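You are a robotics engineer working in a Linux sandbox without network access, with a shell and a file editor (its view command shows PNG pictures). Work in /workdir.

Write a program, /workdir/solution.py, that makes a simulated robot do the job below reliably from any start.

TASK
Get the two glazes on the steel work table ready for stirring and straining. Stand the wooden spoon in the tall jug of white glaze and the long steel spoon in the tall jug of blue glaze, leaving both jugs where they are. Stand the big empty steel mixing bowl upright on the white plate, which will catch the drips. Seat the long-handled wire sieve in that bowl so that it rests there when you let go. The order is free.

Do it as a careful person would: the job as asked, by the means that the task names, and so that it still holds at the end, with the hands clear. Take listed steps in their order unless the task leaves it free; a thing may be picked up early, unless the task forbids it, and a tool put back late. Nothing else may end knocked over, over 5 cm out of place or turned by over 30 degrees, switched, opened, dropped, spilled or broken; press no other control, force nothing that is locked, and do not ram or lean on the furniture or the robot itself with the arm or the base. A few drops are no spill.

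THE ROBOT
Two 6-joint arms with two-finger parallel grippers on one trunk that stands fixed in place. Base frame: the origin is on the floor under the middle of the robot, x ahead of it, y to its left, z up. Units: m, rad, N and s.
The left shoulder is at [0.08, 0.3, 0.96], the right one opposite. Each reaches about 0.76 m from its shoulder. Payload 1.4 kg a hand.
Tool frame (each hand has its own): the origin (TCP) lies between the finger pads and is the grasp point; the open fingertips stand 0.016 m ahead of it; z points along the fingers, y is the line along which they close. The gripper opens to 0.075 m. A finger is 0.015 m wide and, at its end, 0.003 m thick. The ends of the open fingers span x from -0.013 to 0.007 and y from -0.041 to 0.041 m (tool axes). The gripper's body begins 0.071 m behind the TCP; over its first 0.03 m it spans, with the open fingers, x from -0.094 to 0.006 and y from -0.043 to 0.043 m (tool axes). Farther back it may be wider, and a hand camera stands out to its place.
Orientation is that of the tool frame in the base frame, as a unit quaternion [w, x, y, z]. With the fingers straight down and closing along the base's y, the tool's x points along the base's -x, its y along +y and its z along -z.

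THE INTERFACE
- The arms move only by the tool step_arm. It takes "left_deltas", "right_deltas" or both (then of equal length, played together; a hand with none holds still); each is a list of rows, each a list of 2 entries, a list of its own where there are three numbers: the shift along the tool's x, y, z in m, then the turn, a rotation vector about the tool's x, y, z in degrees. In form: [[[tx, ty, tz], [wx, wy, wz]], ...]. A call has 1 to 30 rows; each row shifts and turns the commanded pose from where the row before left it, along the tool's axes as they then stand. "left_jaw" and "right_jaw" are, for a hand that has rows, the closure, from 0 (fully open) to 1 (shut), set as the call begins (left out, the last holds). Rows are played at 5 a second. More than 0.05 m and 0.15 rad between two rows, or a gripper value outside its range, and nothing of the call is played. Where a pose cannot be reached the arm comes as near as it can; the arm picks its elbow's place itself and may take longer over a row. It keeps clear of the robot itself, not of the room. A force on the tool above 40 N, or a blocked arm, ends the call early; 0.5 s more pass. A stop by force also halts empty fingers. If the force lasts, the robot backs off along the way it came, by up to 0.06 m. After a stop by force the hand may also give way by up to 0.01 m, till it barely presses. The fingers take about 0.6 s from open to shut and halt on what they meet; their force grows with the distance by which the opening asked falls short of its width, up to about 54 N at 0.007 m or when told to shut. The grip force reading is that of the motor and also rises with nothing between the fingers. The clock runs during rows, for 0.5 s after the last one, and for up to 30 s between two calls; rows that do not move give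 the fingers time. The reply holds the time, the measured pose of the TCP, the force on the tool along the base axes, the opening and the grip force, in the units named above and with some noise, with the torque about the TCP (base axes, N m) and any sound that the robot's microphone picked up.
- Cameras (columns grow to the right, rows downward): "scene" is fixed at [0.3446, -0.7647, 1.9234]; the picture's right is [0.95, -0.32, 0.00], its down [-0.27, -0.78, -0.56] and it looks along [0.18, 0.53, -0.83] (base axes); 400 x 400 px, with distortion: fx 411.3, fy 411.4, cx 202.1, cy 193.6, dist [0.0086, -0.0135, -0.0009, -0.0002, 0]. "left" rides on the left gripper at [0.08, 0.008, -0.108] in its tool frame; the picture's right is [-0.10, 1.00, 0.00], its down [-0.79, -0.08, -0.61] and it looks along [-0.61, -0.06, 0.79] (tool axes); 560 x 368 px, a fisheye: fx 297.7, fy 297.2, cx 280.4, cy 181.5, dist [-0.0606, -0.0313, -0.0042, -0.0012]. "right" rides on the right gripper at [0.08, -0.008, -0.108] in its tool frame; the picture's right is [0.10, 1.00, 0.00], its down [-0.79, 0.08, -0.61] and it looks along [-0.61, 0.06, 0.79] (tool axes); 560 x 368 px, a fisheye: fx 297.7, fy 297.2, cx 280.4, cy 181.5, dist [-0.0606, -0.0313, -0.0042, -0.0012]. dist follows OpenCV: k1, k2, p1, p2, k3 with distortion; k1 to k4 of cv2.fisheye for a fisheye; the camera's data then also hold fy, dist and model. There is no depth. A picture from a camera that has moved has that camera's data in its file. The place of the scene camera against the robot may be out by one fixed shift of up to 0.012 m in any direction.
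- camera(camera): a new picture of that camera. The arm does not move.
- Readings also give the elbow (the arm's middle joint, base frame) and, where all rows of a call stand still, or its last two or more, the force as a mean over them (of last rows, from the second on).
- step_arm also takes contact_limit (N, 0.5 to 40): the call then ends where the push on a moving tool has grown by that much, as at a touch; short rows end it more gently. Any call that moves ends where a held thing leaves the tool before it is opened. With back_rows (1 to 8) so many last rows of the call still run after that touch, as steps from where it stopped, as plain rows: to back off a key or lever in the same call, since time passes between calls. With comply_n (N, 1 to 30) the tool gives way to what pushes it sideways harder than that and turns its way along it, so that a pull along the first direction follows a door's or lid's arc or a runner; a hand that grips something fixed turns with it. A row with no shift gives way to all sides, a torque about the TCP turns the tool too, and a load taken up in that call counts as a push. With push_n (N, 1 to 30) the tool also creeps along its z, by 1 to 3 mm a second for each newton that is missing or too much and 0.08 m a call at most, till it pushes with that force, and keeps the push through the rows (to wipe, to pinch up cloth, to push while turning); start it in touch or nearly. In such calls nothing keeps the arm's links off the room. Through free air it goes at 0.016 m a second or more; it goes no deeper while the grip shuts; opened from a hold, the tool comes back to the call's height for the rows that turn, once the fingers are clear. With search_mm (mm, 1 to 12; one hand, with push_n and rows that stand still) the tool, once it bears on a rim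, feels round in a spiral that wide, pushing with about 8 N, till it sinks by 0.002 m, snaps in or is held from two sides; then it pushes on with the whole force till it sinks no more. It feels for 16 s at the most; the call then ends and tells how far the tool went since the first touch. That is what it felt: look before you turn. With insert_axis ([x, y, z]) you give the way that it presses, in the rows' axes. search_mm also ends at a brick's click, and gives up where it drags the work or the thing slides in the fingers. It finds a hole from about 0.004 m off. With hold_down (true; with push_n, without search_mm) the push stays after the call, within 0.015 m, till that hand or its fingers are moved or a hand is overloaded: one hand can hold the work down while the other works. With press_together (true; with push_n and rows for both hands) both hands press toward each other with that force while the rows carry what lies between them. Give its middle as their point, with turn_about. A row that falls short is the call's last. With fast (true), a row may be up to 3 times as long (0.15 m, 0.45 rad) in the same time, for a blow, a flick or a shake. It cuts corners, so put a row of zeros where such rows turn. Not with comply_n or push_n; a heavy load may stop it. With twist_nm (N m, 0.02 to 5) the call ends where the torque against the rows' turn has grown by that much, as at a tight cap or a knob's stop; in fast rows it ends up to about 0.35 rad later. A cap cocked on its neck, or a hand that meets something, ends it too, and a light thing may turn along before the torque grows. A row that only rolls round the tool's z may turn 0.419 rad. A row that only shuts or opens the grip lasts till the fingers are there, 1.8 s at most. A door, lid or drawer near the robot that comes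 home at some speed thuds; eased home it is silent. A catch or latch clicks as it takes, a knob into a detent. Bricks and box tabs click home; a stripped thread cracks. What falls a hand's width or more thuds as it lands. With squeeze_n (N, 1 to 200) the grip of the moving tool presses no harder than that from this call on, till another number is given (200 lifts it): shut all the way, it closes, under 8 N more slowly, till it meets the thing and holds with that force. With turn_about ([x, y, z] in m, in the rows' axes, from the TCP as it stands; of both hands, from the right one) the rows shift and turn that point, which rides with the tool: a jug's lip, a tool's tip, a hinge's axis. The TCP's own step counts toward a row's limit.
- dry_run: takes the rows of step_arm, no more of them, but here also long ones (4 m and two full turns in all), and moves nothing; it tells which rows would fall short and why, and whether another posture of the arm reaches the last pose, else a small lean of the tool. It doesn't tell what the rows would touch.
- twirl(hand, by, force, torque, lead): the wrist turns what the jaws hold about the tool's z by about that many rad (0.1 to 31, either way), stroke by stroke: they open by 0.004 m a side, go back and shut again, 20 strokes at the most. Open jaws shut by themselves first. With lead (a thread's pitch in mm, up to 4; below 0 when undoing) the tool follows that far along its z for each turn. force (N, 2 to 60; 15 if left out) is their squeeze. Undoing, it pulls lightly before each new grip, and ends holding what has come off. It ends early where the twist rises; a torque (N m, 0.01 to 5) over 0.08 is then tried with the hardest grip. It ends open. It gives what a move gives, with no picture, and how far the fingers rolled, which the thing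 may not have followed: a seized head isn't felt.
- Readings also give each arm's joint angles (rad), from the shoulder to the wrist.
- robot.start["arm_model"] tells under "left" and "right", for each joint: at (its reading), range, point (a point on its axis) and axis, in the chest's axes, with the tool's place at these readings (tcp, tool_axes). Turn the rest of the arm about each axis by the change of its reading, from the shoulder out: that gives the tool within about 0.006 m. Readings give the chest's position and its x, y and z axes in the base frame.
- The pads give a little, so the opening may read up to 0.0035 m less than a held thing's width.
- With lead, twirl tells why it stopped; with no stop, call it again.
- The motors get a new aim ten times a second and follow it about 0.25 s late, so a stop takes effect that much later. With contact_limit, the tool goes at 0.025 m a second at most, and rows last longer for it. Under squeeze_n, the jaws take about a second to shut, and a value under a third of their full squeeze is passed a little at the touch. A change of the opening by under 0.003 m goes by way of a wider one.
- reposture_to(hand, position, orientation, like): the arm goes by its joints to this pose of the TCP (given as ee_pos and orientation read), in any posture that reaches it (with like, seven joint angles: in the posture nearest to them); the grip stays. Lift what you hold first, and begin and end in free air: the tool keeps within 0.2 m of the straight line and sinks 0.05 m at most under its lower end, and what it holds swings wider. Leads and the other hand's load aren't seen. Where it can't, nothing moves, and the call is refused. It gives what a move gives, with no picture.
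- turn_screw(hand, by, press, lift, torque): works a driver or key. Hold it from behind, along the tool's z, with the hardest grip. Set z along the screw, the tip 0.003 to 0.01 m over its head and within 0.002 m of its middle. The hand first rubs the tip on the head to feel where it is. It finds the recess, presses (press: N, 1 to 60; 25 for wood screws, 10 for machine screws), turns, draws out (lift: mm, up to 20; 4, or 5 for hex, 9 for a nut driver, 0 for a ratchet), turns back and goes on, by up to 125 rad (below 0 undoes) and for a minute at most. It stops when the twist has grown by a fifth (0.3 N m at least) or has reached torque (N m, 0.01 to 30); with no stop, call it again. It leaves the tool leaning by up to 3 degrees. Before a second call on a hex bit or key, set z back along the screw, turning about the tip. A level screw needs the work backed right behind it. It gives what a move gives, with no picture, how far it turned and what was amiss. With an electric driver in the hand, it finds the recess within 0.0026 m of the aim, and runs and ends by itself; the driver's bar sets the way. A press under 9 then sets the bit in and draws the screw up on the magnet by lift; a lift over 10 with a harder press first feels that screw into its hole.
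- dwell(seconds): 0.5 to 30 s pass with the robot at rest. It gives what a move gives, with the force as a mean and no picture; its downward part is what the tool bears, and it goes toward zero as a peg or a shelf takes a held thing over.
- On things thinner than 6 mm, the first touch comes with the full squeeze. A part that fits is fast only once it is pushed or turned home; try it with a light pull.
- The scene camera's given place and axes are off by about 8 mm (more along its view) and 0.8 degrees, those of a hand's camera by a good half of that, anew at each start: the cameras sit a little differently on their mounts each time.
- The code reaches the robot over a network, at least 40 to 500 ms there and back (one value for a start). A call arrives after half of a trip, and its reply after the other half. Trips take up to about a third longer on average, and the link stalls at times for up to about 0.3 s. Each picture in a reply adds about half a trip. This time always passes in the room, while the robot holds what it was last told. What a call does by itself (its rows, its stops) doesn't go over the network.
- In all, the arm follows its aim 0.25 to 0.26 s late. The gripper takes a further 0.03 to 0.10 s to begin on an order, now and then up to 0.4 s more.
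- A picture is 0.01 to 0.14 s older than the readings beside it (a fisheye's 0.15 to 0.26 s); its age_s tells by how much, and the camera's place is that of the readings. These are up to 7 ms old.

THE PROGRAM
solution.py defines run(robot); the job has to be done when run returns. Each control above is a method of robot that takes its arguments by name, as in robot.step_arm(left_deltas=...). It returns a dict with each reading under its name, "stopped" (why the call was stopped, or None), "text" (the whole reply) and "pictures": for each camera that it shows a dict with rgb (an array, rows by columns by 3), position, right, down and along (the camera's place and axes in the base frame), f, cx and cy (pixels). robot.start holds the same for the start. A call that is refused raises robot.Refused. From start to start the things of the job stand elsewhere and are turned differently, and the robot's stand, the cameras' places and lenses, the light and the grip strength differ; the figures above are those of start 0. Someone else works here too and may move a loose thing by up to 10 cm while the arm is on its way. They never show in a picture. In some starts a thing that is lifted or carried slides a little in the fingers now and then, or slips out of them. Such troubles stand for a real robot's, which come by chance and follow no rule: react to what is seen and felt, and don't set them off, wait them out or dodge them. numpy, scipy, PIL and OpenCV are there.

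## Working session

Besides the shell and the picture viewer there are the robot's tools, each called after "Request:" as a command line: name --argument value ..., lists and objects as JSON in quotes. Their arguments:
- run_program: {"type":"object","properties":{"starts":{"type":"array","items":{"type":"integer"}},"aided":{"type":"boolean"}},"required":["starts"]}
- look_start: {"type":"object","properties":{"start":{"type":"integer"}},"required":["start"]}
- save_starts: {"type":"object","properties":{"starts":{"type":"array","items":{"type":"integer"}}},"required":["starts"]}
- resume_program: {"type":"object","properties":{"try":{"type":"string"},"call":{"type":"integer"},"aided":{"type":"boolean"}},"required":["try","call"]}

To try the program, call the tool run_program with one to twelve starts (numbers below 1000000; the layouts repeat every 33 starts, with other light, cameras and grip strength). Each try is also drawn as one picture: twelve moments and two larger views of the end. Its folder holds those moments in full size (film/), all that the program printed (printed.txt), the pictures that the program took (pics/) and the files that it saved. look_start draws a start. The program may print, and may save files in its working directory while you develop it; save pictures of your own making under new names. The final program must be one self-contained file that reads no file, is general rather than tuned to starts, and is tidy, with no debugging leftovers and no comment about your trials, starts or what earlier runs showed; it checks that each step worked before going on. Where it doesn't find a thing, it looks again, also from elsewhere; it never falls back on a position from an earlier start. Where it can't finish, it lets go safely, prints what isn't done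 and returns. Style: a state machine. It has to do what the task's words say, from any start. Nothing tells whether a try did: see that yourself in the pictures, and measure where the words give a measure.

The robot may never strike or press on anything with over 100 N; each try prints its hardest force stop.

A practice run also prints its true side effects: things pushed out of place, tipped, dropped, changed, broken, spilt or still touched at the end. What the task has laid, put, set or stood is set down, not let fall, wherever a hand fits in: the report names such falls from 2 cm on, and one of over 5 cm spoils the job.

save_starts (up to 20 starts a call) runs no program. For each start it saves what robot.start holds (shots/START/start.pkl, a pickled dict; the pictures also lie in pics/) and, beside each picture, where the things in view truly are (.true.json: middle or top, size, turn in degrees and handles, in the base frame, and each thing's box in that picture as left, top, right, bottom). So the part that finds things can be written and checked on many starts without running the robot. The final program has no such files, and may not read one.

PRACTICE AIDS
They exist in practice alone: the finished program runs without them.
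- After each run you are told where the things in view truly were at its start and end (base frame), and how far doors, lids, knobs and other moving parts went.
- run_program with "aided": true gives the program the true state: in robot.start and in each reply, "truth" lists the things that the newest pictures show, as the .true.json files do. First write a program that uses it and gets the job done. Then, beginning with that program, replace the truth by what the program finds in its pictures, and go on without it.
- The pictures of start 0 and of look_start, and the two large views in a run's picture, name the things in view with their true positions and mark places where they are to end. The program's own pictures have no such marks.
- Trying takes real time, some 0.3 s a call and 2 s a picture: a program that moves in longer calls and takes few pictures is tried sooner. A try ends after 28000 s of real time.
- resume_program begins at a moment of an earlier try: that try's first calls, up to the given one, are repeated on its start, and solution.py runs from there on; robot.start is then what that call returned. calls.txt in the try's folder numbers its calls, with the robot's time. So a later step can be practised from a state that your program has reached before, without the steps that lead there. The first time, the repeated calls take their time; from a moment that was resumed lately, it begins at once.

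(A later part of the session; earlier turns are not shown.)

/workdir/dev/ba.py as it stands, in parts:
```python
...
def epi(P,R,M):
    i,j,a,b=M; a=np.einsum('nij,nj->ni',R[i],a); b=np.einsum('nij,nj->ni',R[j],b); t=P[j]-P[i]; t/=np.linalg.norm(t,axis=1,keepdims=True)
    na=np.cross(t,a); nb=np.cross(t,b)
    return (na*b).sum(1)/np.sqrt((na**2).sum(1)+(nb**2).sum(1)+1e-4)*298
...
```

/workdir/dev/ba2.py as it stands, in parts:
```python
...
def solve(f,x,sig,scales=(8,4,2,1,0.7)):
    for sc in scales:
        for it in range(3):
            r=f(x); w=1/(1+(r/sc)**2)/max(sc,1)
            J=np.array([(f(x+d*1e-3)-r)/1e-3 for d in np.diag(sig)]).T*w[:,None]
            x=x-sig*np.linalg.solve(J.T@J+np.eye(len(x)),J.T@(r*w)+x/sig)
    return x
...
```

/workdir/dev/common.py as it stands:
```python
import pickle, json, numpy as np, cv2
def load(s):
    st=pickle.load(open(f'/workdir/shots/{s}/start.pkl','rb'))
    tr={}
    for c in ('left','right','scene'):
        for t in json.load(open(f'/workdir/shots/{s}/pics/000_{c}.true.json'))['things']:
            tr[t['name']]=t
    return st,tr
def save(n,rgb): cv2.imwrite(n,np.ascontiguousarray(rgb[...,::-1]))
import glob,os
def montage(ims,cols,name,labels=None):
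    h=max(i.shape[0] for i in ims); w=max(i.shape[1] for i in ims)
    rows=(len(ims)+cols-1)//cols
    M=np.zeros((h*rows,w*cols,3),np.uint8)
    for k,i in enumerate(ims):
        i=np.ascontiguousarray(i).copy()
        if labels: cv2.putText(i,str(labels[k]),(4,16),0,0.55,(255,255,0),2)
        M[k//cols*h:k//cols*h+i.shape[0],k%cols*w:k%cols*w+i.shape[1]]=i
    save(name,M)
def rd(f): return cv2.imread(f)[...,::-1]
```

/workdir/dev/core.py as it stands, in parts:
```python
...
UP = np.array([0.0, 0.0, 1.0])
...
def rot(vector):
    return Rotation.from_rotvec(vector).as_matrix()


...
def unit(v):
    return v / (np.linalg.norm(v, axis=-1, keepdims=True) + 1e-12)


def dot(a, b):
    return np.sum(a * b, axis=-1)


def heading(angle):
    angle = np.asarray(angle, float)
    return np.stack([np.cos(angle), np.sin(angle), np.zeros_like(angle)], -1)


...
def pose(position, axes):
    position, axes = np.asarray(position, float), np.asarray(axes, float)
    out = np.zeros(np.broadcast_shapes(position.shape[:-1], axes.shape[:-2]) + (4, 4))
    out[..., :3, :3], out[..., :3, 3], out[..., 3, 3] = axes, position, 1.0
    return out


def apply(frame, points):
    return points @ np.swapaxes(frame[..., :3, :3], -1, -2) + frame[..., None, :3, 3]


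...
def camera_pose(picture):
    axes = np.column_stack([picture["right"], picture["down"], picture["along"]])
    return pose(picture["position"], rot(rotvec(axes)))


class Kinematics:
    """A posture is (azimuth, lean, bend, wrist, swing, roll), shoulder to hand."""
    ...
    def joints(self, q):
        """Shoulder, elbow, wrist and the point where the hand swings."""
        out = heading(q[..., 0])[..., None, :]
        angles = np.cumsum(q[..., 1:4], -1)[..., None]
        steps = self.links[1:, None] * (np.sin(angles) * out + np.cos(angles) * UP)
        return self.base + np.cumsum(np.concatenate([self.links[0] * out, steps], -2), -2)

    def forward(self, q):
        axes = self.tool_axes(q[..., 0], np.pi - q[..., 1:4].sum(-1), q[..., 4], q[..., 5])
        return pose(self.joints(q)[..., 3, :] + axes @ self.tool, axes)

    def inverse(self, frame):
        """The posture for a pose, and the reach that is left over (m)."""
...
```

View /workdir/dev/m.png

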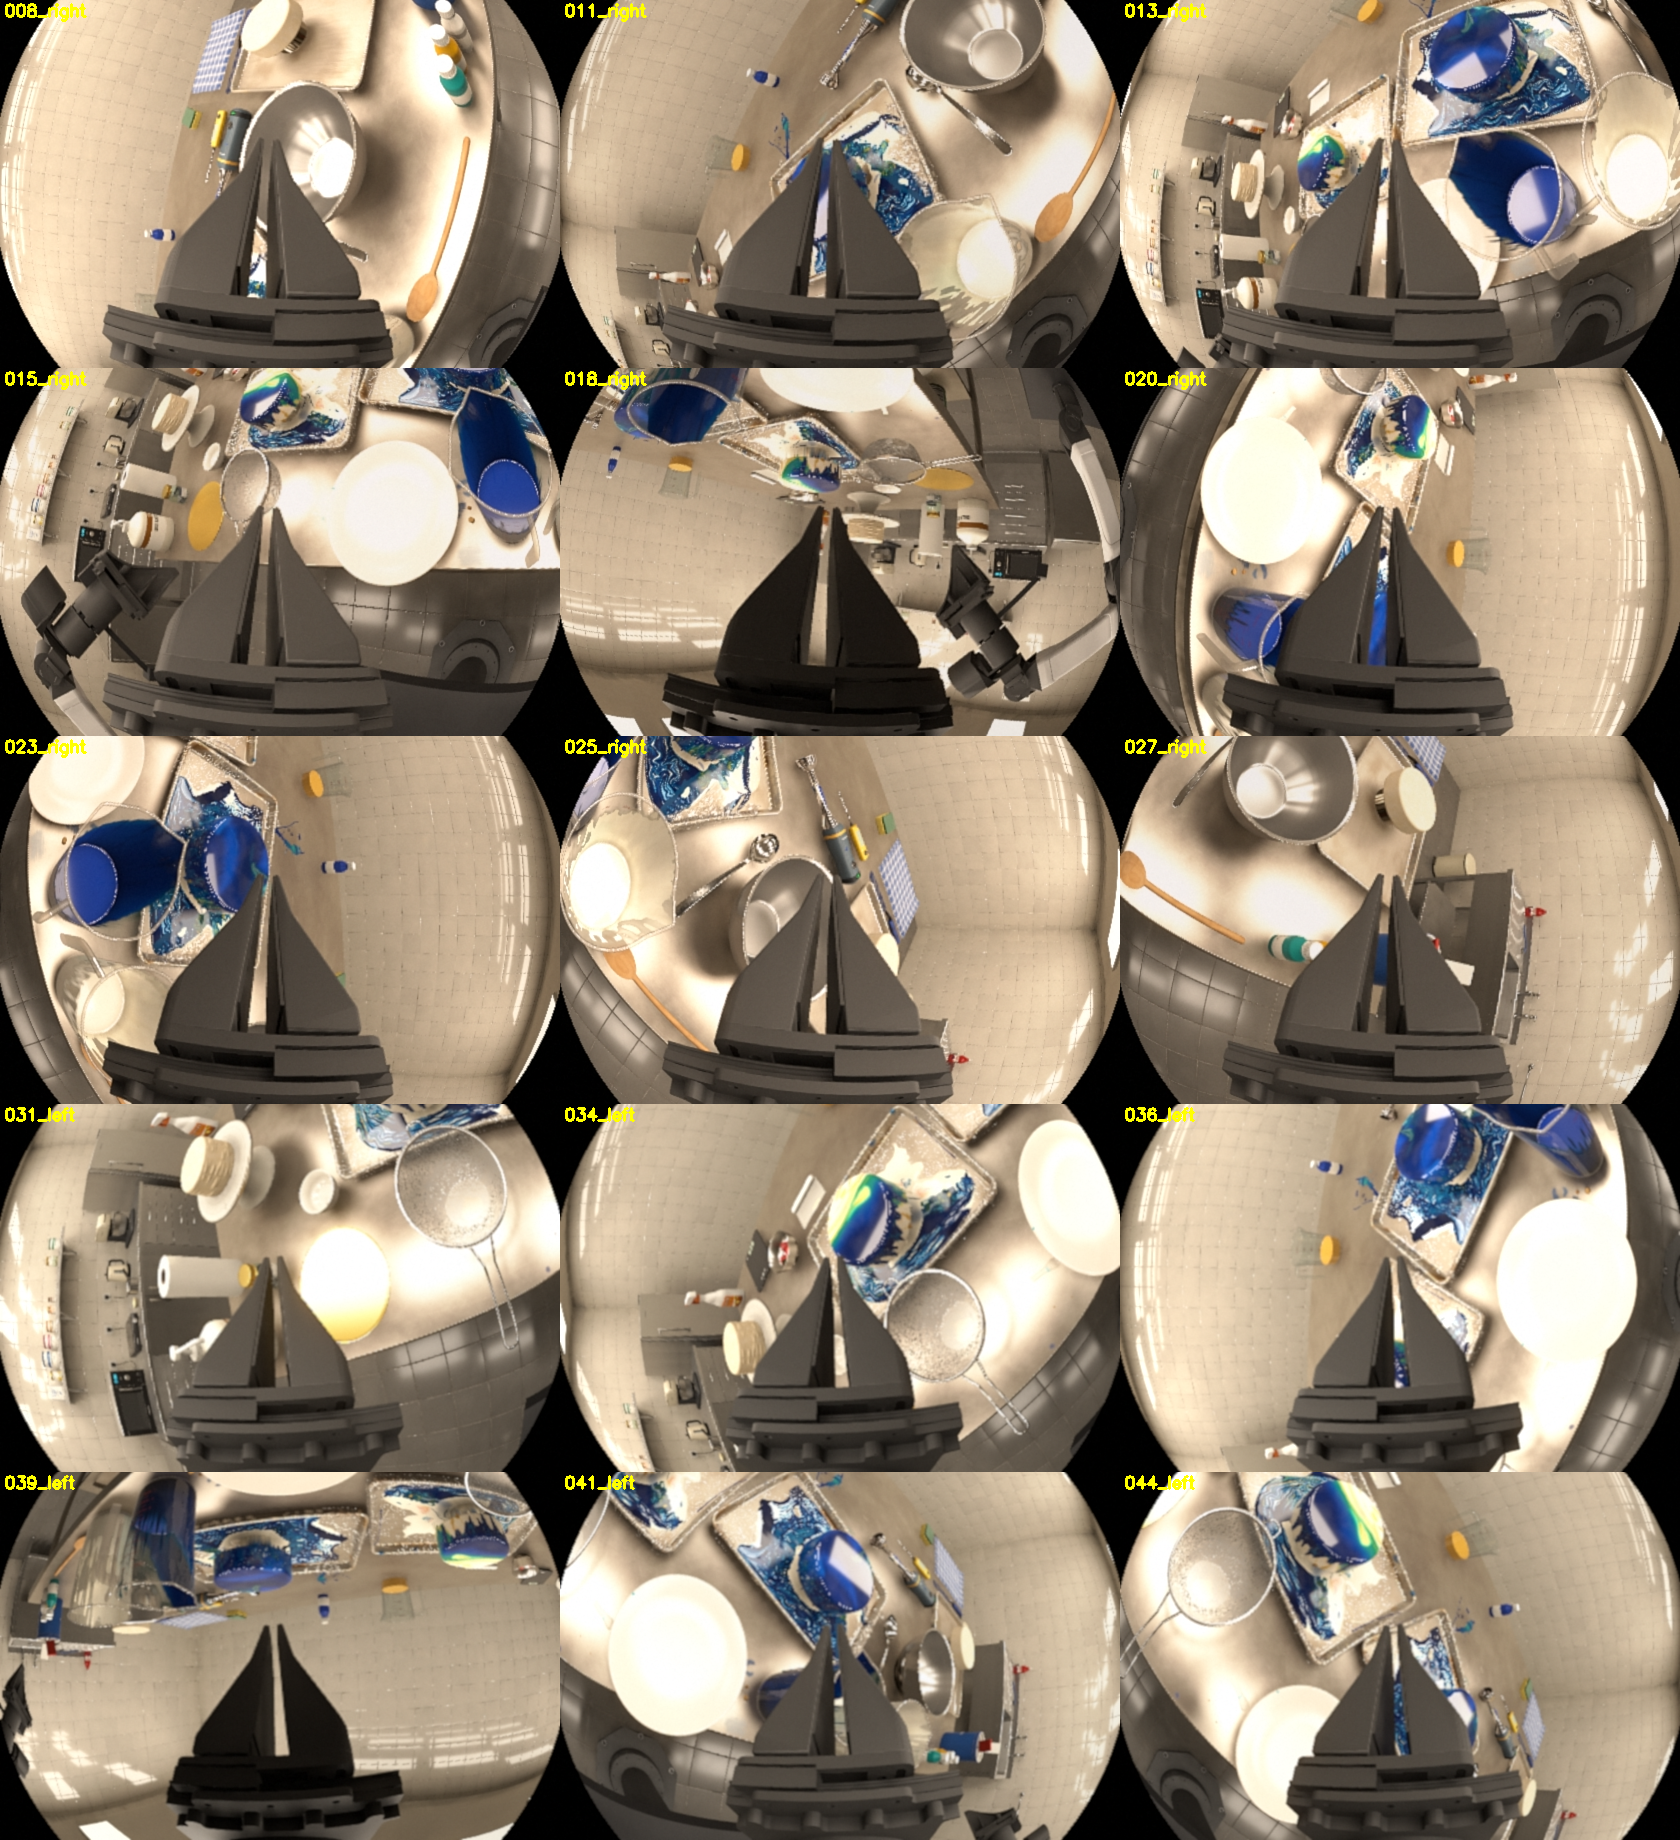

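```bash
cd /workdir/dev; cat > vis.py <<'E'


def box_corners(xs, ys, zs):
    return np.array(list(itertools.product(xs, ys, zs)), float)


def hand_parts(opening):
    """Corners of the convex parts of the gripper, in the tool frame."""
    half = opening / 2
    finger = np.vstack([box_corners((-0.006, 0.007), (half, half + 0.003), (0.016,)),
                        box_corners((-0.060, 0.007), (half, half + 0.024), (-0.055,)),
                        box_corners((-0.094, 0.007), (half, half + 0.024), (-0.075,))])
    return [finger, finger * [1, -1, 1], box_corners((-0.094, 0.006), (-0.043, 0.043), (-0.105, -0.068))]


def edge_field(rgb, free):
    """Edge direction (as a doubled angle) and strength, evened out against local contrast."""
    smooth = cv2.GaussianBlur(rgb.astype(np.float32), (0, 0), 0.9)
    gx, gy = (cv2.Sobel(smooth, cv2.CV_32F, *d, scale=1 / 8) for d in ((1, 0), (0, 1)))
    xx, yy, xy = (gx * gx).mean(2), (gy * gy).mean(2), (gx * gy).mean(2)
    contrast = cv2.GaussianBlur(xx + yy, (0, 0), 2.5) + 2.0
    return np.dstack([(yy - xx) / contrast, -2 * xy / contrast, np.ones_like(xx)]) * free[..., None]


class View:
    """One picture, with the lens and the camera's pose."""

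    def __init__(self, picture):
        self.rgb, self.frame = np.asarray(picture["rgb"]), camera_pose(picture)
        self.focal = np.array([picture["f"], picture.get("fy", picture["f"])])
        self.centre = np.array([picture["cx"], picture["cy"]])
        self.dist = np.array(picture.get("dist", np.zeros(5)), float)
        self.fisheye = picture.get("model") == "fisheye"
        self.free = np.zeros(self.rgb.shape[:2], np.uint8)
        self.free[3:-3, 3:-3] = 1
        if self.fisheye:
            rows, columns = np.indices(self.free.shape)
            self.free[np.hypot(columns - self.centre[0], rows - self.centre[1]) > 0.92 * self.focal[0]] = 0
        self.fields = {}

    def lens(self, local):
        x, y, z, k = local[..., 0], local[..., 1], local[..., 2], self.dist
        if self.fisheye:
            radius = np.hypot(x, y) + 1e-9
            angle = np.arctan2(radius, z)
            scale = angle * self.squeeze(angle) / radius
            flat = np.stack([x * scale, y * scale], -1)
        else:
            x, y = x / np.maximum(z, 1e-3), y / np.maximum(z, 1e-3)
            r2 = np.minimum(x * x + y * y, 1.5)
            scale = 1 + r2 * (k[0] + r2 * (k[1] + r2 * k[4]))
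            flat = np.stack([x * scale + 2 * k[2] * x * y + k[3] * (r2 + 2 * x * x),
                             y * scale + 2 * k[3] * x * y + k[2] * (r2 + 2 * y * y)], -1)
        return flat * self.focal + self.centre

    def squeeze(self, angle):
        a2, k = np.minimum(angle, 1.15) ** 2, self.dist
        return 1 + a2 * (k[0] + a2 * (k[1] + a2 * (k[2] + a2 * k[3])))

    def project(self, points):
        return self.lens((points - self.frame[:3, 3]) @ self.frame[:3, :3])

    def rays(self, pixels):
        """Unit rays of a fisheye's pixels, in the camera's axes."""
        flat = (np.asarray(pixels, float) - self.centre) / self.focal
        radius = np.linalg.norm(flat, axis=-1, keepdims=True) + 1e-9
        angle = radius
        for _ in range(15):
            angle = radius / self.squeeze(angle)
        return np.concatenate([flat * np.sin(angle) / radius, np.cos(angle)], -1)

    def cover(self, parts, margin):
        """Leave out of the picture what these convex parts hide."""
        hidden = np.zeros_like(self.free)
        for corners in parts:
            filled = np.vstack([(corners[:, None] * t + corners * (1 - t)).reshape(-1, 3) for t in (0.25, 0.5)])
            cv2.fillConvexPoly(hidden, cv2.convexHull(np.int32(np.clip(self.project(filled), -3000, 3000))), 1)
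        self.free[cv2.dilate(hidden, np.ones((2 * margin + 1,) * 2, np.uint8)) > 0] = 0
        self.fields = {}

    def sample(self, image, pixels):
        flat = np.clip(pixels, -50, 3000).astype(np.float32).reshape(-1, pixels.shape[-2], 2)
        return cv2.remap(image, flat, None, cv2.INTER_LINEAR).reshape(*pixels.shape[:-1], -1)

    def support(self, segments, blur):
        """How well edges follow each segment (..., 2, 3), and how far it is in view."""
        if blur not in self.fields:
            self.fields[blur] = cv2.GaussianBlur(edge_field(self.rgb, self.free), (0, 0), blur)
        ends = self.project(segments)
        way = unit(ends[..., 1, :] - ends[..., 0, :])
        found = self.sample(self.fields[blur], ends.mean(-2))
        dx, dy = way[..., 0], way[..., 1]
        return found[..., 0] * (dx * dx - dy * dy) + found[..., 1] * 2 * dx * dy, found[..., 2]


def chain(points):
    return np.stack([points[:-1], points[1:]], 1)


def ring(radius, height, count=48):
    return chain(radius * heading(np.linspace(0, 2 * np.pi, count + 1)) + height * UP)


def maximise(score, start, spread, rounds=8, count=120):
    """Cross-entropy search; score takes many parameter rows at once."""
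    random = np.random.default_rng(0)
    mean, cover = np.array(start, float), np.diag(np.square(spread))
    for _ in range(rounds):
        rows = np.vstack([mean, random.multivariate_normal(mean, cover, count)])
        best = rows[np.argsort(-score(rows))[:count // 6]]
        cover = 0.75 * (best - mean).T @ (best - mean) / len(best) + 0.15 * cover
        mean = best.mean(0)
    return mean


def feature_matches(views):
    """Rays to the same features in pairs of views: (view a, view b, ray a, ray b)."""
    sift, found = cv2.SIFT_create(contrastThreshold=0.015), []
    for view in views:
        points, codes = sift.detectAndCompute(cv2.cvtColor(view.rgb, cv2.COLOR_RGB2GRAY), view.free)
        found.append((view.rays([p.pt for p in points]), np.sqrt(codes / codes.sum(1, keepdims=True))))
    out = []
    for a, b in itertools.combinations(range(len(views)), 2):
        (rays_a, codes_a), (rays_b, codes_b) = found[a], found[b]
        gap = 1 - codes_a @ codes_b.T
        best, two = gap.argmin(1), np.partition(gap, 1, axis=1)
        good = (two[:, 0] < 0.64 * two[:, 1]) & (gap.argmin(0)[best] == np.arange(len(best)))
        out += [(a, b, rays_a[i], rays_b[best[i]]) for i in np.flatnonzero(good)]
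    return [np.array(column) for column in zip(*out)]


def epipolar_errors(frames, matches):
    """By what angle the two rays of each match miss one another."""
    a, b, rays_a, rays_b = matches
    rays_a = np.einsum("nij,nj->ni", frames[a, :3, :3], rays_a)
    rays_b = np.einsum("nij,nj->ni", frames[b, :3, :3], rays_b)
    base = unit(frames[b, :3, 3] - frames[a, :3, 3])
    across_a, across_b = np.cross(base, rays_a), np.cross(base, rays_b)
    return dot(across_a, rays_b) / np.sqrt(dot(across_a, across_a) + dot(across_b, across_b) + 1e-4)


def robust_fit(errors, start, spread, scales):
    """Gauss-Newton with a prior round zero and outliers weighted down."""
    x = np.array(start, float)
    for scale in np.repeat(scales, 3):
        now = errors(x)
        weight = 1 / (1 + (now / scale) ** 2) / scale
        slope = np.array([(errors(x + 1e-3 * step) - now) / 1e-3 for step in np.diag(spread)]).T * weight[:, None]
        x -= spread * np.linalg.solve(slope.T @ slope + np.eye(len(x)), slope.T @ (now * weight) + x / spread)
    return x
E
cat > lib.py <<'E'
from common import *
import os
exec(open('/workdir/dev/core.py').read()+open('/workdir/dev/vis.py').read())
np.set_printoptions(precision=2,suppress=True,linewidth=200)
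def pics(run,cam):
    d=glob.glob(f'/workdir/runs/{run}')[0]; out=[]
    for f in sorted(glob.glob(d+f'/pics/*_{cam}.png')):
        p=json.load(open(f[:-4]+'.json')); p['rgb']=np.ascontiguousarray(rd(f)); out.append(p)
    return out
def drawseg(im,view,seg,col,sc=1):
    for a,b in (view.project(seg)+.5)*sc-.5:
        if max(abs(a).max(),abs(b).max())<3000: cv2.line(im,tuple(np.int32(a*16)),tuple(np.int32(b*16)),col,1,cv2.LINE_AA,4)
def levers(K,q):
    J=K.joints(q); T=K.forward(q); out=heading(q[...,0]); c=apply(T,np.array([[-0.04,0,-0.13]]))[...,0,:]
    z=np.zeros(q.shape[:-1])
    return np.stack([z,dot(J[...,2,:]-J[...,0,:],out),dot(J[...,3,:]-J[...,1,:],out),dot(c-J[...,2,:],out),z,z],-1)
E
cat > f.py <<'E'
from lib import *
SAG=np.radians([0,2.0,3.0,6.0,0,0])
for s in (0,1,7,11,27,32):
  st,tr=load(s)
  for h in ('right','left'):
    K=Kinematics(st,h); mount=np.linalg.inv(K.home)@camera_pose(st['pictures'][h])
    V=[View(p) for p in pics(f'008_start{s}',h)[1:]]
    Q=np.array([K.inverse(v.frame@np.linalg.inv(mount))[0] for v in V])
    for v,q in zip(V,Q): v.cover([apply(K.forward(q),p) for p in hand_parts(0.004)],14)
    M=feature_matches(V); lev=levers(K,Q)
    fr=lambda x: K.forward(Q+x[:6]+SAG*lev)@pose(x[6:9],rot(x[9:12]))@mount
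    sig=np.r_[np.radians([.01,.3,.3,3,3,3]),[0.004]*3,[0.007]*3]
    x=robust_fit(lambda x:epipolar_errors(fr(x),M),np.zeros(12),sig,np.array([12,6,3,1.5,1])/298)
    e=epipolar_errors(fr(x),M)*298
    for v,f in zip(V,fr(x)): v.frame=f
    print(s,h,len(e),(abs(e)<1.5).sum(),np.degrees(x[:6]),x[6:9]*1000,np.degrees(x[9:]))
    for n,r,z in (('steel mixing bowl',.127,1.023),('white plate',.128,.925)):
        if h=='left' and 'bowl' in n: continue
        c=np.array(tr[n]['centre']); c[2]=z
        y=np.r_[c,r]
        for blur,sp in ((5,.012),(2.5,.005),(1.2,.002)):
            def sc(X):
                S=ring(1,0,72)[None]*X[:,3,None,None,None]+X[:,None,None,:3]
                return sum(v.support(S,blur)[0].sum(-1) for v in V)
            y=maximise(sc,y,[sp,sp,sp,sp/3])
        d=y[:3]-c; o=unit((c-K.base)*[1,1,0])
        print('      ',n,'radial %.1f lateral %.1f z %.1f r %.1f'%(d@o*1000,d@np.cross(UP,o)*1000,d[2]*1000,y[3]*1000),sc(y[None])/72)
    if s==27:
        ims=[]
        for v in V:
            im=v.rgb.copy(); im[v.free==0]//=2; im[v.free==0,0]+=60; drawseg(im,v,ring(y[3],0)+y[:3],(255,0,0)); ims.append(im)
        if h=='right': I=ims[2:5]
        else: montage(I+ims[1:4],3,'m.png')
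E
time python3 f.py
```

```text
0 right 1386 636 [-0.   -0.05 -0.02 -0.71 -0.1   2.99] [5.91 0.15 0.61] [-0.2   0.12  0.05]
       steel mixing bowl radial 8.3 lateral 2.1 z -14.3 r 126.0 [2.91]
       white plate radial 1.6 lateral 5.6 z -2.9 r 128.1 [3.79]
0 left 671 273 [ 0.    0.14  0.06  3.78 -1.53  1.56] [-6.66  0.48 -1.35] [-0.11  0.29  0.02]
       white plate radial -30.7 lateral -7.5 z 3.5 r 122.3 [4.2]
1 right 964 522 [-0.    0.02  0.    0.65  0.25  1.44] [ 1.57 -0.4   0.02] [ 0.1  -0.22  0.03]
       steel mixing bowl radial 14.8 lateral 1.2 z -38.8 r 128.1 [3.02]
       white plate radial 1.5 lateral 4.2 z -21.7 r 126.7 [4.04]
1 left 709 349 [-0.   -0.12 -0.08  1.8  -0.12 -0.83] [ 3.04 -3.09 -3.81] [ 0.31 -0.16  0.01]
       white plate radial -13.0 lateral -5.5 z -8.8 r 127.0 [5.35]
7 right 1474 709 [0.   0.09 0.02 0.7  2.24 2.34] [-2.21 -0.76 -0.49] [-0.21  0.22  0.05]
       steel mixing bowl radial 10.5 lateral 11.7 z -40.7 r 127.0 [3.11]
       white plate radial -3.4 lateral 13.5 z -19.1 r 125.7 [4.11]
7 left 725 363 [ 0.    0.12  0.02 -0.55  1.53  2.23] [-7.73 -4.21 -0.94] [-0.35  0.23  0.07]
       white plate radial -9.9 lateral 6.0 z -4.5 r 125.0 [4.28]
11 right 1065 522 [-0.    0.05 -0.01 -1.7   2.68 -0.45] [-2.15  2.87 -1.08] [ 0.11 -0.27 -0.03]
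       steel mixing bowl radial 3.7 lateral 11.3 z -21.4 r 123.1 [3.41]
       white plate radial -8.6 lateral 6.7 z -2.8 r 123.8 [4.27]
11 left 665 307 [-0.    0.03 -0.01 -1.15  0.62  4.66] [-2.41  0.57 -0.32] [ 0.09 -0.05  0.08]
       white plate radial 9.8 lateral 5.3 z -24.0 r 129.9 [4.19]
27 right 1262 573 [-0.    0.05  0.   -1.01  1.5  -2.14] [-1.75  4.3   0.67] [-0.31 -0.32 -0.07]
       steel mixing bowl radial 5.5 lateral 1.1 z -17.3 r 126.2 [2.42]
       white plate radial 1.4 lateral 4.5 z -7.0 r 128.5 [3.03]
27 left 901 434 [-0.   -0.04 -0.01  2.08 -0.95 -1.94] [ 1.82  4.02 -1.15] [-0.41 -0.31 -0.07]
       white plate radial -12.1 lateral -13.5 z -10.3 r 125.9 [3.4]
32 right 1094 542 [-0.   -0.02  0.    0.83  0.06 -0.56] [2.55 2.35 0.38] [ 0.25  0.2  -0.03]
       steel mixing bowl radial -3.5 lateral 1.4 z -13.1 r 123.4 [3.67]
       white plate radial -12.3 lateral 7.8 z 1.9 r 125.5 [1.92]
32 left 758 277 [-0.    0.11  0.01 -0.35 -0.32  1.31] [-9.17  1.11 -1.66] [0.13 0.11 0.01]
       white plate radial -5.3 lateral 1.0 z -9.7 r 125.0 [3.88]
real	0m15.597s
user	0m19.222s
sys	0m0.383s
```

```bash
cd /workdir; ls; ls dev runs; wc -l dev/*.py; cat dev/core.py
```

```text
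dev
pics
runs
shots
solution.py
start0
dev:
a.py
b.py
ba.py
ba2.py
c.py
cam.py
common.py
core.py
d.py
e.py
e1.py
e2.py
e3.py
e4.py
f.py
free0.pkl
free4.pkl
kin.py
lib.py
lib0.py
m.png
m0.png
m1.png
m2.png
m3.png
mk.sh
mont.py
t.py
vis.py

runs:
003_start27
004_start0
005_start0
006_start0
006_start4
007_start0
008_start0
008_start1
008_start11
008_start27
008_start32
008_start7
   20 dev/a.py
    8 dev/b.py
   59 dev/ba.py
   48 dev/ba2.py
   15 dev/c.py
   38 dev/cam.py
   20 dev/common.py
  125 dev/core.py
   20 dev/d.py
    4 dev/e.py
   13 dev/e1.py
   20 dev/e2.py
   15 dev/e3.py
   33 dev/e4.py
   33 dev/f.py
   55 dev/kin.py
   16 dev/lib.py
   45 dev/lib0.py
    6 dev/mont.py
    6 dev/t.py
  150 dev/vis.py
  749 total
import itertools

import cv2
import numpy as np
from scipy.spatial.transform import Rotation

UP = np.array([0.0, 0.0, 1.0])
TABLE = 0.90
OPEN = 0.075


def rot(vector):
    return Rotation.from_rotvec(vector).as_matrix()


def rotvec(matrix):
    return Rotation.from_matrix(matrix).as_rotvec()


def unit(v):
    return v / (np.linalg.norm(v, axis=-1, keepdims=True) + 1e-12)


def dot(a, b):
    return np.sum(a * b, axis=-1)


def heading(angle):
    angle = np.asarray(angle, float)
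    return np.stack([np.cos(angle), np.sin(angle), np.zeros_like(angle)], -1)


def bearing(v):
    return np.arctan2(v[..., 1], v[..., 0])


def pose(position, axes):
    position, axes = np.asarray(position, float), np.asarray(axes, float)
    out = np.zeros(np.broadcast_shapes(position.shape[:-1], axes.shape[:-2]) + (4, 4))
    out[..., :3, :3], out[..., :3, 3], out[..., 3, 3] = axes, position, 1.0
    return out


def apply(frame, points):
    return points @ np.swapaxes(frame[..., :3, :3], -1, -2) + frame[..., None, :3, 3]


def shifted(frame, by):
    out = np.array(frame)
    out[..., :3, 3] += by
    return out


def blend(a, b, t):
    turn = rotvec(a[:3, :3].T @ b[:3, :3])
    return pose(a[:3, 3] + np.outer(t, b[:3, 3] - a[:3, 3]), a[:3, :3] @ rot(np.outer(t, turn)))


def camera_pose(picture):
    axes = np.column_stack([picture["right"], picture["down"], picture["along"]])
    return pose(picture["position"], rot(rotvec(axes)))


class Kinematics:
    """A posture is (azimuth, lean, bend, wrist, swing, roll), shoulder to hand."""

    def __init__(self, start, hand):
        model, used = start["arm_model"][hand], [0, 1, 3, 4, 5, 6]
        points = np.array(model["point"])[used] + start["chest position"]
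        axes = np.array(model["axis"])[used]
        self.home = pose(np.add(model["tcp"], start["chest position"]),
                         rot(rotvec(np.transpose(model["tool_axes"]))))
        along = np.linalg.lstsq(np.column_stack([axes[4], -axes[5]]), points[5] - points[4], rcond=None)[0]
        centre = points[4] + along[0] * axes[4]
        self.base = np.array([points[0, 0], points[0, 1], points[1, 2]])
        self.links = np.linalg.norm(np.diff([self.base, *points[1:4], centre], axis=0), axis=1)
        self.tool = self.home[:3, :3].T @ (self.home[:3, 3] - centre)
        side = np.sign(axes[0, 2])
        signs = np.array([side, 1, 1, 1, -side, side])
        ends = (np.array(model["range"])[used].T - np.array(model["at"])[used]) * signs
        self.low, self.high = np.sort(ends, axis=0) + self.inverse(self.home)[0]

    @staticmethod
    def tool_axes(azimuth, pitch, swing, roll):
        out, pitch, swing, roll = heading(azimuth), *(np.asarray(a)[..., None] for a in (pitch, swing, roll))
        z = np.cos(swing) * (np.sin(pitch) * out - np.cos(pitch) * UP) + np.sin(swing) * np.cross(UP, out)
        x0 = -np.cos(pitch) * out - np.sin(pitch) * UP
        x = np.cos(roll) * x0 + np.sin(roll) * np.cross(z, x0)
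        return np.stack([x, np.cross(z, x), z], -1)

    def joints(self, q):
        """Shoulder, elbow, wrist and the point where the hand swings."""
        out = heading(q[..., 0])[..., None, :]
        angles = np.cumsum(q[..., 1:4], -1)[..., None]
        steps = self.links[1:, None] * (np.sin(angles) * out + np.cos(angles) * UP)
        return self.base + np.cumsum(np.concatenate([self.links[0] * out, steps], -2), -2)

    def forward(self, q):
        axes = self.tool_axes(q[..., 0], np.pi - q[..., 1:4].sum(-1), q[..., 4], q[..., 5])
        return pose(self.joints(q)[..., 3, :] + axes @ self.tool, axes)

    def inverse(self, frame):
        """The posture for a pose, and the reach that is left over (m)."""
        offset, upper, fore, short = self.links
        centre = frame[..., :3, 3] - frame[..., :3, :3] @ self.tool - self.base
        azimuth = bearing(centre)
        out, x, z = heading(azimuth), frame[..., :3, 0], frame[..., :3, 2]
        pitch = np.arctan2(dot(z, out), -z[..., 2])
        swing = np.arcsin(np.clip(dot(z, np.cross(UP, out)), -1, 1))
        ahead = dot(centre, out) - offset - short * np.sin(pitch)
        above = centre[..., 2] + short * np.cos(pitch)
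        span = np.hypot(ahead, above)
        bend = np.arccos(np.clip((span ** 2 - upper ** 2 - fore ** 2) / (2 * upper * fore), -1, 1))
        lean = np.arctan2(ahead, above) - np.arctan2(fore * np.sin(bend), upper + fore * np.cos(bend))
        x0 = -np.cos(pitch)[..., None] * out - np.sin(pitch)[..., None] * UP
        roll = np.arctan2(dot(np.cross(x0, x), z), dot(x0, x))
        q = np.stack([azimuth, lean, bend, np.pi - pitch - lean - bend, swing, roll], -1)
        return q, upper + fore - span

    def aim(self, azimuth, radius, height, pitch, swing, roll):
        """The pose with the TCP at this place round the base; angles in degrees."""
        azimuth, *angles = np.radians([azimuth, pitch, swing, roll])
        aside = (self.tool_axes(0.0, *angles) @ self.tool)[1]
        place = self.base * [1, 1, 0] + radius * heading(azimuth) + height * UP
        return pose(place, self.tool_axes(azimuth - np.arcsin(aside / radius), *angles))
```

```bash
cd /workdir/dev; cat vis.py; cat lib.py common.py mk.sh e4.py
```

```text
def box_corners(xs, ys, zs):
    return np.array(list(itertools.product(xs, ys, zs)), float)


def hand_parts(opening):
    """Corners of the convex parts of the gripper, in the tool frame."""
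    half = opening / 2
    finger = np.vstack([box_corners((-0.006, 0.007), (half, half + 0.003), (0.016,)),
                        box_corners((-0.060, 0.007), (half, half + 0.024), (-0.055,)),
                        box_corners((-0.094, 0.007), (half, half + 0.024), (-0.075,))])
    return [finger, finger * [1, -1, 1], box_corners((-0.094, 0.006), (-0.043, 0.043), (-0.105, -0.068))]


def edge_field(rgb, free):
    """Edge direction (as a doubled angle) and strength, evened out against local contrast."""
    smooth = cv2.GaussianBlur(rgb.astype(np.float32), (0, 0), 0.9)
    gx, gy = (cv2.Sobel(smooth, cv2.CV_32F, *d, scale=1 / 8) for d in ((1, 0), (0, 1)))
    xx, yy, xy = (gx * gx).mean(2), (gy * gy).mean(2), (gx * gy).mean(2)
    contrast = cv2.GaussianBlur(xx + yy, (0, 0), 2.5) + 2.0
    return np.dstack([(yy - xx) / contrast, -2 * xy / contrast, np.ones_like(xx)]) * free[..., None]


class View:
    """One picture, with the lens and the camera's pose."""

    def __init__(self, picture):
        self.rgb, self.frame = np.asarray(picture["rgb"]), camera_pose(picture)
        self.focal = np.array([picture["f"], picture.get("fy", picture["f"])])
        self.centre = np.array([picture["cx"], picture["cy"]])
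        self.dist = np.array(picture.get("dist", np.zeros(5)), float)
        self.fisheye = picture.get("model") == "fisheye"
        self.free = np.zeros(self.rgb.shape[:2], np.uint8)
        self.free[3:-3, 3:-3] = 1
        if self.fisheye:
            rows, columns = np.indices(self.free.shape)
            self.free[np.hypot(columns - self.centre[0], rows - self.centre[1]) > 0.92 * self.focal[0]] = 0
        self.fields = {}

    def lens(self, local):
        x, y, z, k = local[..., 0], local[..., 1], local[..., 2], self.dist
        if self.fisheye:
            radius = np.hypot(x, y) + 1e-9
            angle = np.arctan2(radius, z)
            scale = angle * self.squeeze(angle) / radius
            flat = np.stack([x * scale, y * scale], -1)
        else:
            x, y = x / np.maximum(z, 1e-3), y / np.maximum(z, 1e-3)
            r2 = np.minimum(x * x + y * y, 1.5)
            scale = 1 + r2 * (k[0] + r2 * (k[1] + r2 * k[4]))
            flat = np.stack([x * scale + 2 * k[2] * x * y + k[3] * (r2 + 2 * x * x),
                             y * scale + 2 * k[3] * x * y + k[2] * (r2 + 2 * y * y)], -1)
        return flat * self.focal + self.centre

    def squeeze(self, angle):
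        a2, k = np.minimum(angle, 1.15) ** 2, self.dist
        return 1 + a2 * (k[0] + a2 * (k[1] + a2 * (k[2] + a2 * k[3])))

    def project(self, points):
        return self.lens((points - self.frame[:3, 3]) @ self.frame[:3, :3])

    def rays(self, pixels):
        """Unit rays of a fisheye's pixels, in the camera's axes."""
        flat = (np.asarray(pixels, float) - self.centre) / self.focal
        radius = np.linalg.norm(flat, axis=-1, keepdims=True) + 1e-9
        angle = radius
        for _ in range(15):
            angle = radius / self.squeeze(angle)
        return np.concatenate([flat * np.sin(angle) / radius, np.cos(angle)], -1)

    def cover(self, parts, margin):
        """Leave out of the picture what these convex parts hide."""
        hidden = np.zeros_like(self.free)
        for corners in parts:
            filled = np.vstack([(corners[:, None] * t + corners * (1 - t)).reshape(-1, 3) for t in (0.25, 0.5)])
            cv2.fillConvexPoly(hidden, cv2.convexHull(np.int32(np.clip(self.project(filled), -3000, 3000))), 1)
        self.free[cv2.dilate(hidden, np.ones((2 * margin + 1,) * 2, np.uint8)) > 0] = 0
        self.fields = {}

    def sample(self, image, pixels):
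        flat = np.clip(pixels, -50, 3000).astype(np.float32).reshape(-1, pixels.shape[-2], 2)
        return cv2.remap(image, flat, None, cv2.INTER_LINEAR).reshape(*pixels.shape[:-1], -1)

    def support(self, segments, blur):
        """How well edges follow each segment (..., 2, 3), and how far it is in view."""
        if blur not in self.fields:
            self.fields[blur] = cv2.GaussianBlur(edge_field(self.rgb, self.free), (0, 0), blur)
        ends = self.project(segments)
        way = unit(ends[..., 1, :] - ends[..., 0, :])
        found = self.sample(self.fields[blur], ends.mean(-2))
        dx, dy = way[..., 0], way[..., 1]
        return found[..., 0] * (dx * dx - dy * dy) + found[..., 1] * 2 * dx * dy, found[..., 2]


def chain(points):
    return np.stack([points[:-1], points[1:]], 1)


def ring(radius, height, count=48):
    return chain(radius * heading(np.linspace(0, 2 * np.pi, count + 1)) + height * UP)


def maximise(score, start, spread, rounds=8, count=120):
    """Cross-entropy search; score takes many parameter rows at once."""
    random = np.random.default_rng(0)
    mean, cover = np.array(start, float), np.diag(np.square(spread))
    for _ in range(rounds):
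        rows = np.vstack([mean, random.multivariate_normal(mean, cover, count)])
        best = rows[np.argsort(-score(rows))[:count // 6]]
        cover = 0.75 * (best - mean).T @ (best - mean) / len(best) + 0.15 * cover
        mean = best.mean(0)
    return mean


def feature_matches(views):
    """Rays to the same features in pairs of views: (view a, view b, ray a, ray b)."""
    sift, found = cv2.SIFT_create(contrastThreshold=0.015), []
    for view in views:
        points, codes = sift.detectAndCompute(cv2.cvtColor(view.rgb, cv2.COLOR_RGB2GRAY), view.free)
        found.append((view.rays([p.pt for p in points]), np.sqrt(codes / codes.sum(1, keepdims=True))))
    out = []
    for a, b in itertools.combinations(range(len(views)), 2):
        (rays_a, codes_a), (rays_b, codes_b) = found[a], found[b]
        gap = 1 - codes_a @ codes_b.T
        best, two = gap.argmin(1), np.partition(gap, 1, axis=1)
        good = (two[:, 0] < 0.64 * two[:, 1]) & (gap.argmin(0)[best] == np.arange(len(best)))
        out += [(a, b, rays_a[i], rays_b[best[i]]) for i in np.flatnonzero(good)]
    return [np.array(column) for column in zip(*out)]


def epipolar_errors(frames, matches):
    """By what angle the two rays of each match miss one another."""
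    a, b, rays_a, rays_b = matches
    rays_a = np.einsum("nij,nj->ni", frames[a, :3, :3], rays_a)
    rays_b = np.einsum("nij,nj->ni", frames[b, :3, :3], rays_b)
    base = unit(frames[b, :3, 3] - frames[a, :3, 3])
    across_a, across_b = np.cross(base, rays_a), np.cross(base, rays_b)
    return dot(across_a, rays_b) / np.sqrt(dot(across_a, across_a) + dot(across_b, across_b) + 1e-4)


def robust_fit(errors, start, spread, scales):
    """Gauss-Newton with a prior round zero and outliers weighted down."""
    x = np.array(start, float)
    for scale in np.repeat(scales, 3):
        now = errors(x)
        weight = 1 / (1 + (now / scale) ** 2) / scale
        slope = np.array([(errors(x + 1e-3 * step) - now) / 1e-3 for step in np.diag(spread)]).T * weight[:, None]
        x -= spread * np.linalg.solve(slope.T @ slope + np.eye(len(x)), slope.T @ (now * weight) + x / spread)
    return x
from common import *
import os
exec(open('/workdir/dev/core.py').read()+open('/workdir/dev/vis.py').read())
np.set_printoptions(precision=2,suppress=True,linewidth=200)
def pics(run,cam):
    d=glob.glob(f'/workdir/runs/{run}')[0]; out=[]
    for f in sorted(glob.glob(d+f'/pics/*_{cam}.png')):
        p=json.load(open(f[:-4]+'.json')); p['rgb']=np.ascontiguousarray(rd(f)); out.append(p)
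    return out
def drawseg(im,view,seg,col,sc=1):
    for a,b in (view.project(seg)+.5)*sc-.5:
        if max(abs(a).max(),abs(b).max())<3000: cv2.line(im,tuple(np.int32(a*16)),tuple(np.int32(b*16)),col,1,cv2.LINE_AA,4)
def levers(K,q):
    J=K.joints(q); T=K.forward(q); out=heading(q[...,0]); c=apply(T,np.array([[-0.04,0,-0.13]]))[...,0,:]
    z=np.zeros(q.shape[:-1])
    return np.stack([z,dot(J[...,2,:]-J[...,0,:],out),dot(J[...,3,:]-J[...,1,:],out),dot(c-J[...,2,:],out),z,z],-1)
import pickle, json, numpy as np, cv2
def load(s):
    st=pickle.load(open(f'/workdir/shots/{s}/start.pkl','rb'))
    tr={}
    for c in ('left','right','scene'):
        for t in json.load(open(f'/workdir/shots/{s}/pics/000_{c}.true.json'))['things']:
            tr[t['name']]=t
    return st,tr
def save(n,rgb): cv2.imwrite(n,np.ascontiguousarray(rgb[...,::-1]))
import glob,os
def montage(ims,cols,name,labels=None):
    h=max(i.shape[0] for i in ims); w=max(i.shape[1] for i in ims)
    rows=(len(ims)+cols-1)//cols
    M=np.zeros((h*rows,w*cols,3),np.uint8)
    for k,i in enumerate(ims):
        i=np.ascontiguousarray(i).copy()
        if labels: cv2.putText(i,str(labels[k]),(4,16),0,0.55,(255,255,0),2)
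        M[k//cols*h:k//cols*h+i.shape[0],k%cols*w:k%cols*w+i.shape[1]]=i
    save(name,M)
def rd(f): return cv2.imread(f)[...,::-1]
#!/bin/bash
cd /workdir/dev
cat "$@" > ../solution.py
class Arm(Kinematics):
    def __init__(s,robot,h):
        super().__init__(robot.start,h); s.r=robot; s.h=h; s.cmd=s.home
    def go(s,T,jaw=None,line=False):
        q1,sl=s.inverse(T); q0,_=s.inverse(s.cmd)
        m=min((q1-s.low).min(),(s.high-q1).min())
        if m<0.02 or sl<0: print('UNREACH',q1,m,sl); return
        for n in range(1,200):
            t=np.linspace(0,1,n+1)
            P=blend(s.cmd,T,t) if line else s.forward(q0+np.outer(t,q1-q0))
            D=np.linalg.inv(P[:-1])@P[1:]; w=rotvec(D[:,:3,:3])
            if np.linalg.norm(D[:,:3,3],axis=1).max()<0.045 and np.linalg.norm(w,axis=1).max()<0.14: break
        rows=[[a.tolist(),np.degrees(b).tolist()] for a,b in zip(D[:,:3,3],w)]+[[[0,0,0],[0,0,0]]]
        for i in range(0,len(rows),30):
            k={s.h+'_deltas':rows[i:i+30]}
            if jaw is not None: k[s.h+'_jaw']=jaw
            r=s.r.step_arm(**k)
        s.cmd=T
        if r['stopped'] or np.linalg.norm(T[:3,3]-r[s.h+'_ee_pos'])>0.012: print('BAD',r['text'])
        return r
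def run(robot):
    L=Arm(robot,'left'); R=Arm(robot,'right')
    for A in (L,R):
        T=A.cmd.copy(); T[2,3]=max(T[2,3],1.0); A.go(T,line=True,jaw=0.95)
        A.go(A.aim(np.degrees(bearing(T[:3,3]-A.base)),0.26,1.2,50,0,0))
    robot.camera(camera='scene')
    for A,azs in ((R,(-32,-5,22,45)),(L,(30,0,-28))):
        for az in azs:
            if A.go(A.aim(az,0.41,1.28,62,-18,-110)): robot.camera(camera=A.h)
        if A.go(A.aim(azs[-1],0.30,1.22,50,0,0)): robot.camera(camera=A.h)
        for az in azs[::-1]:
            if A.go(A.aim(az,0.41,1.28,62,18,110)): robot.camera(camera=A.h)
        A.go(A.aim(azs[0],0.26,1.2,50,0,0))
```

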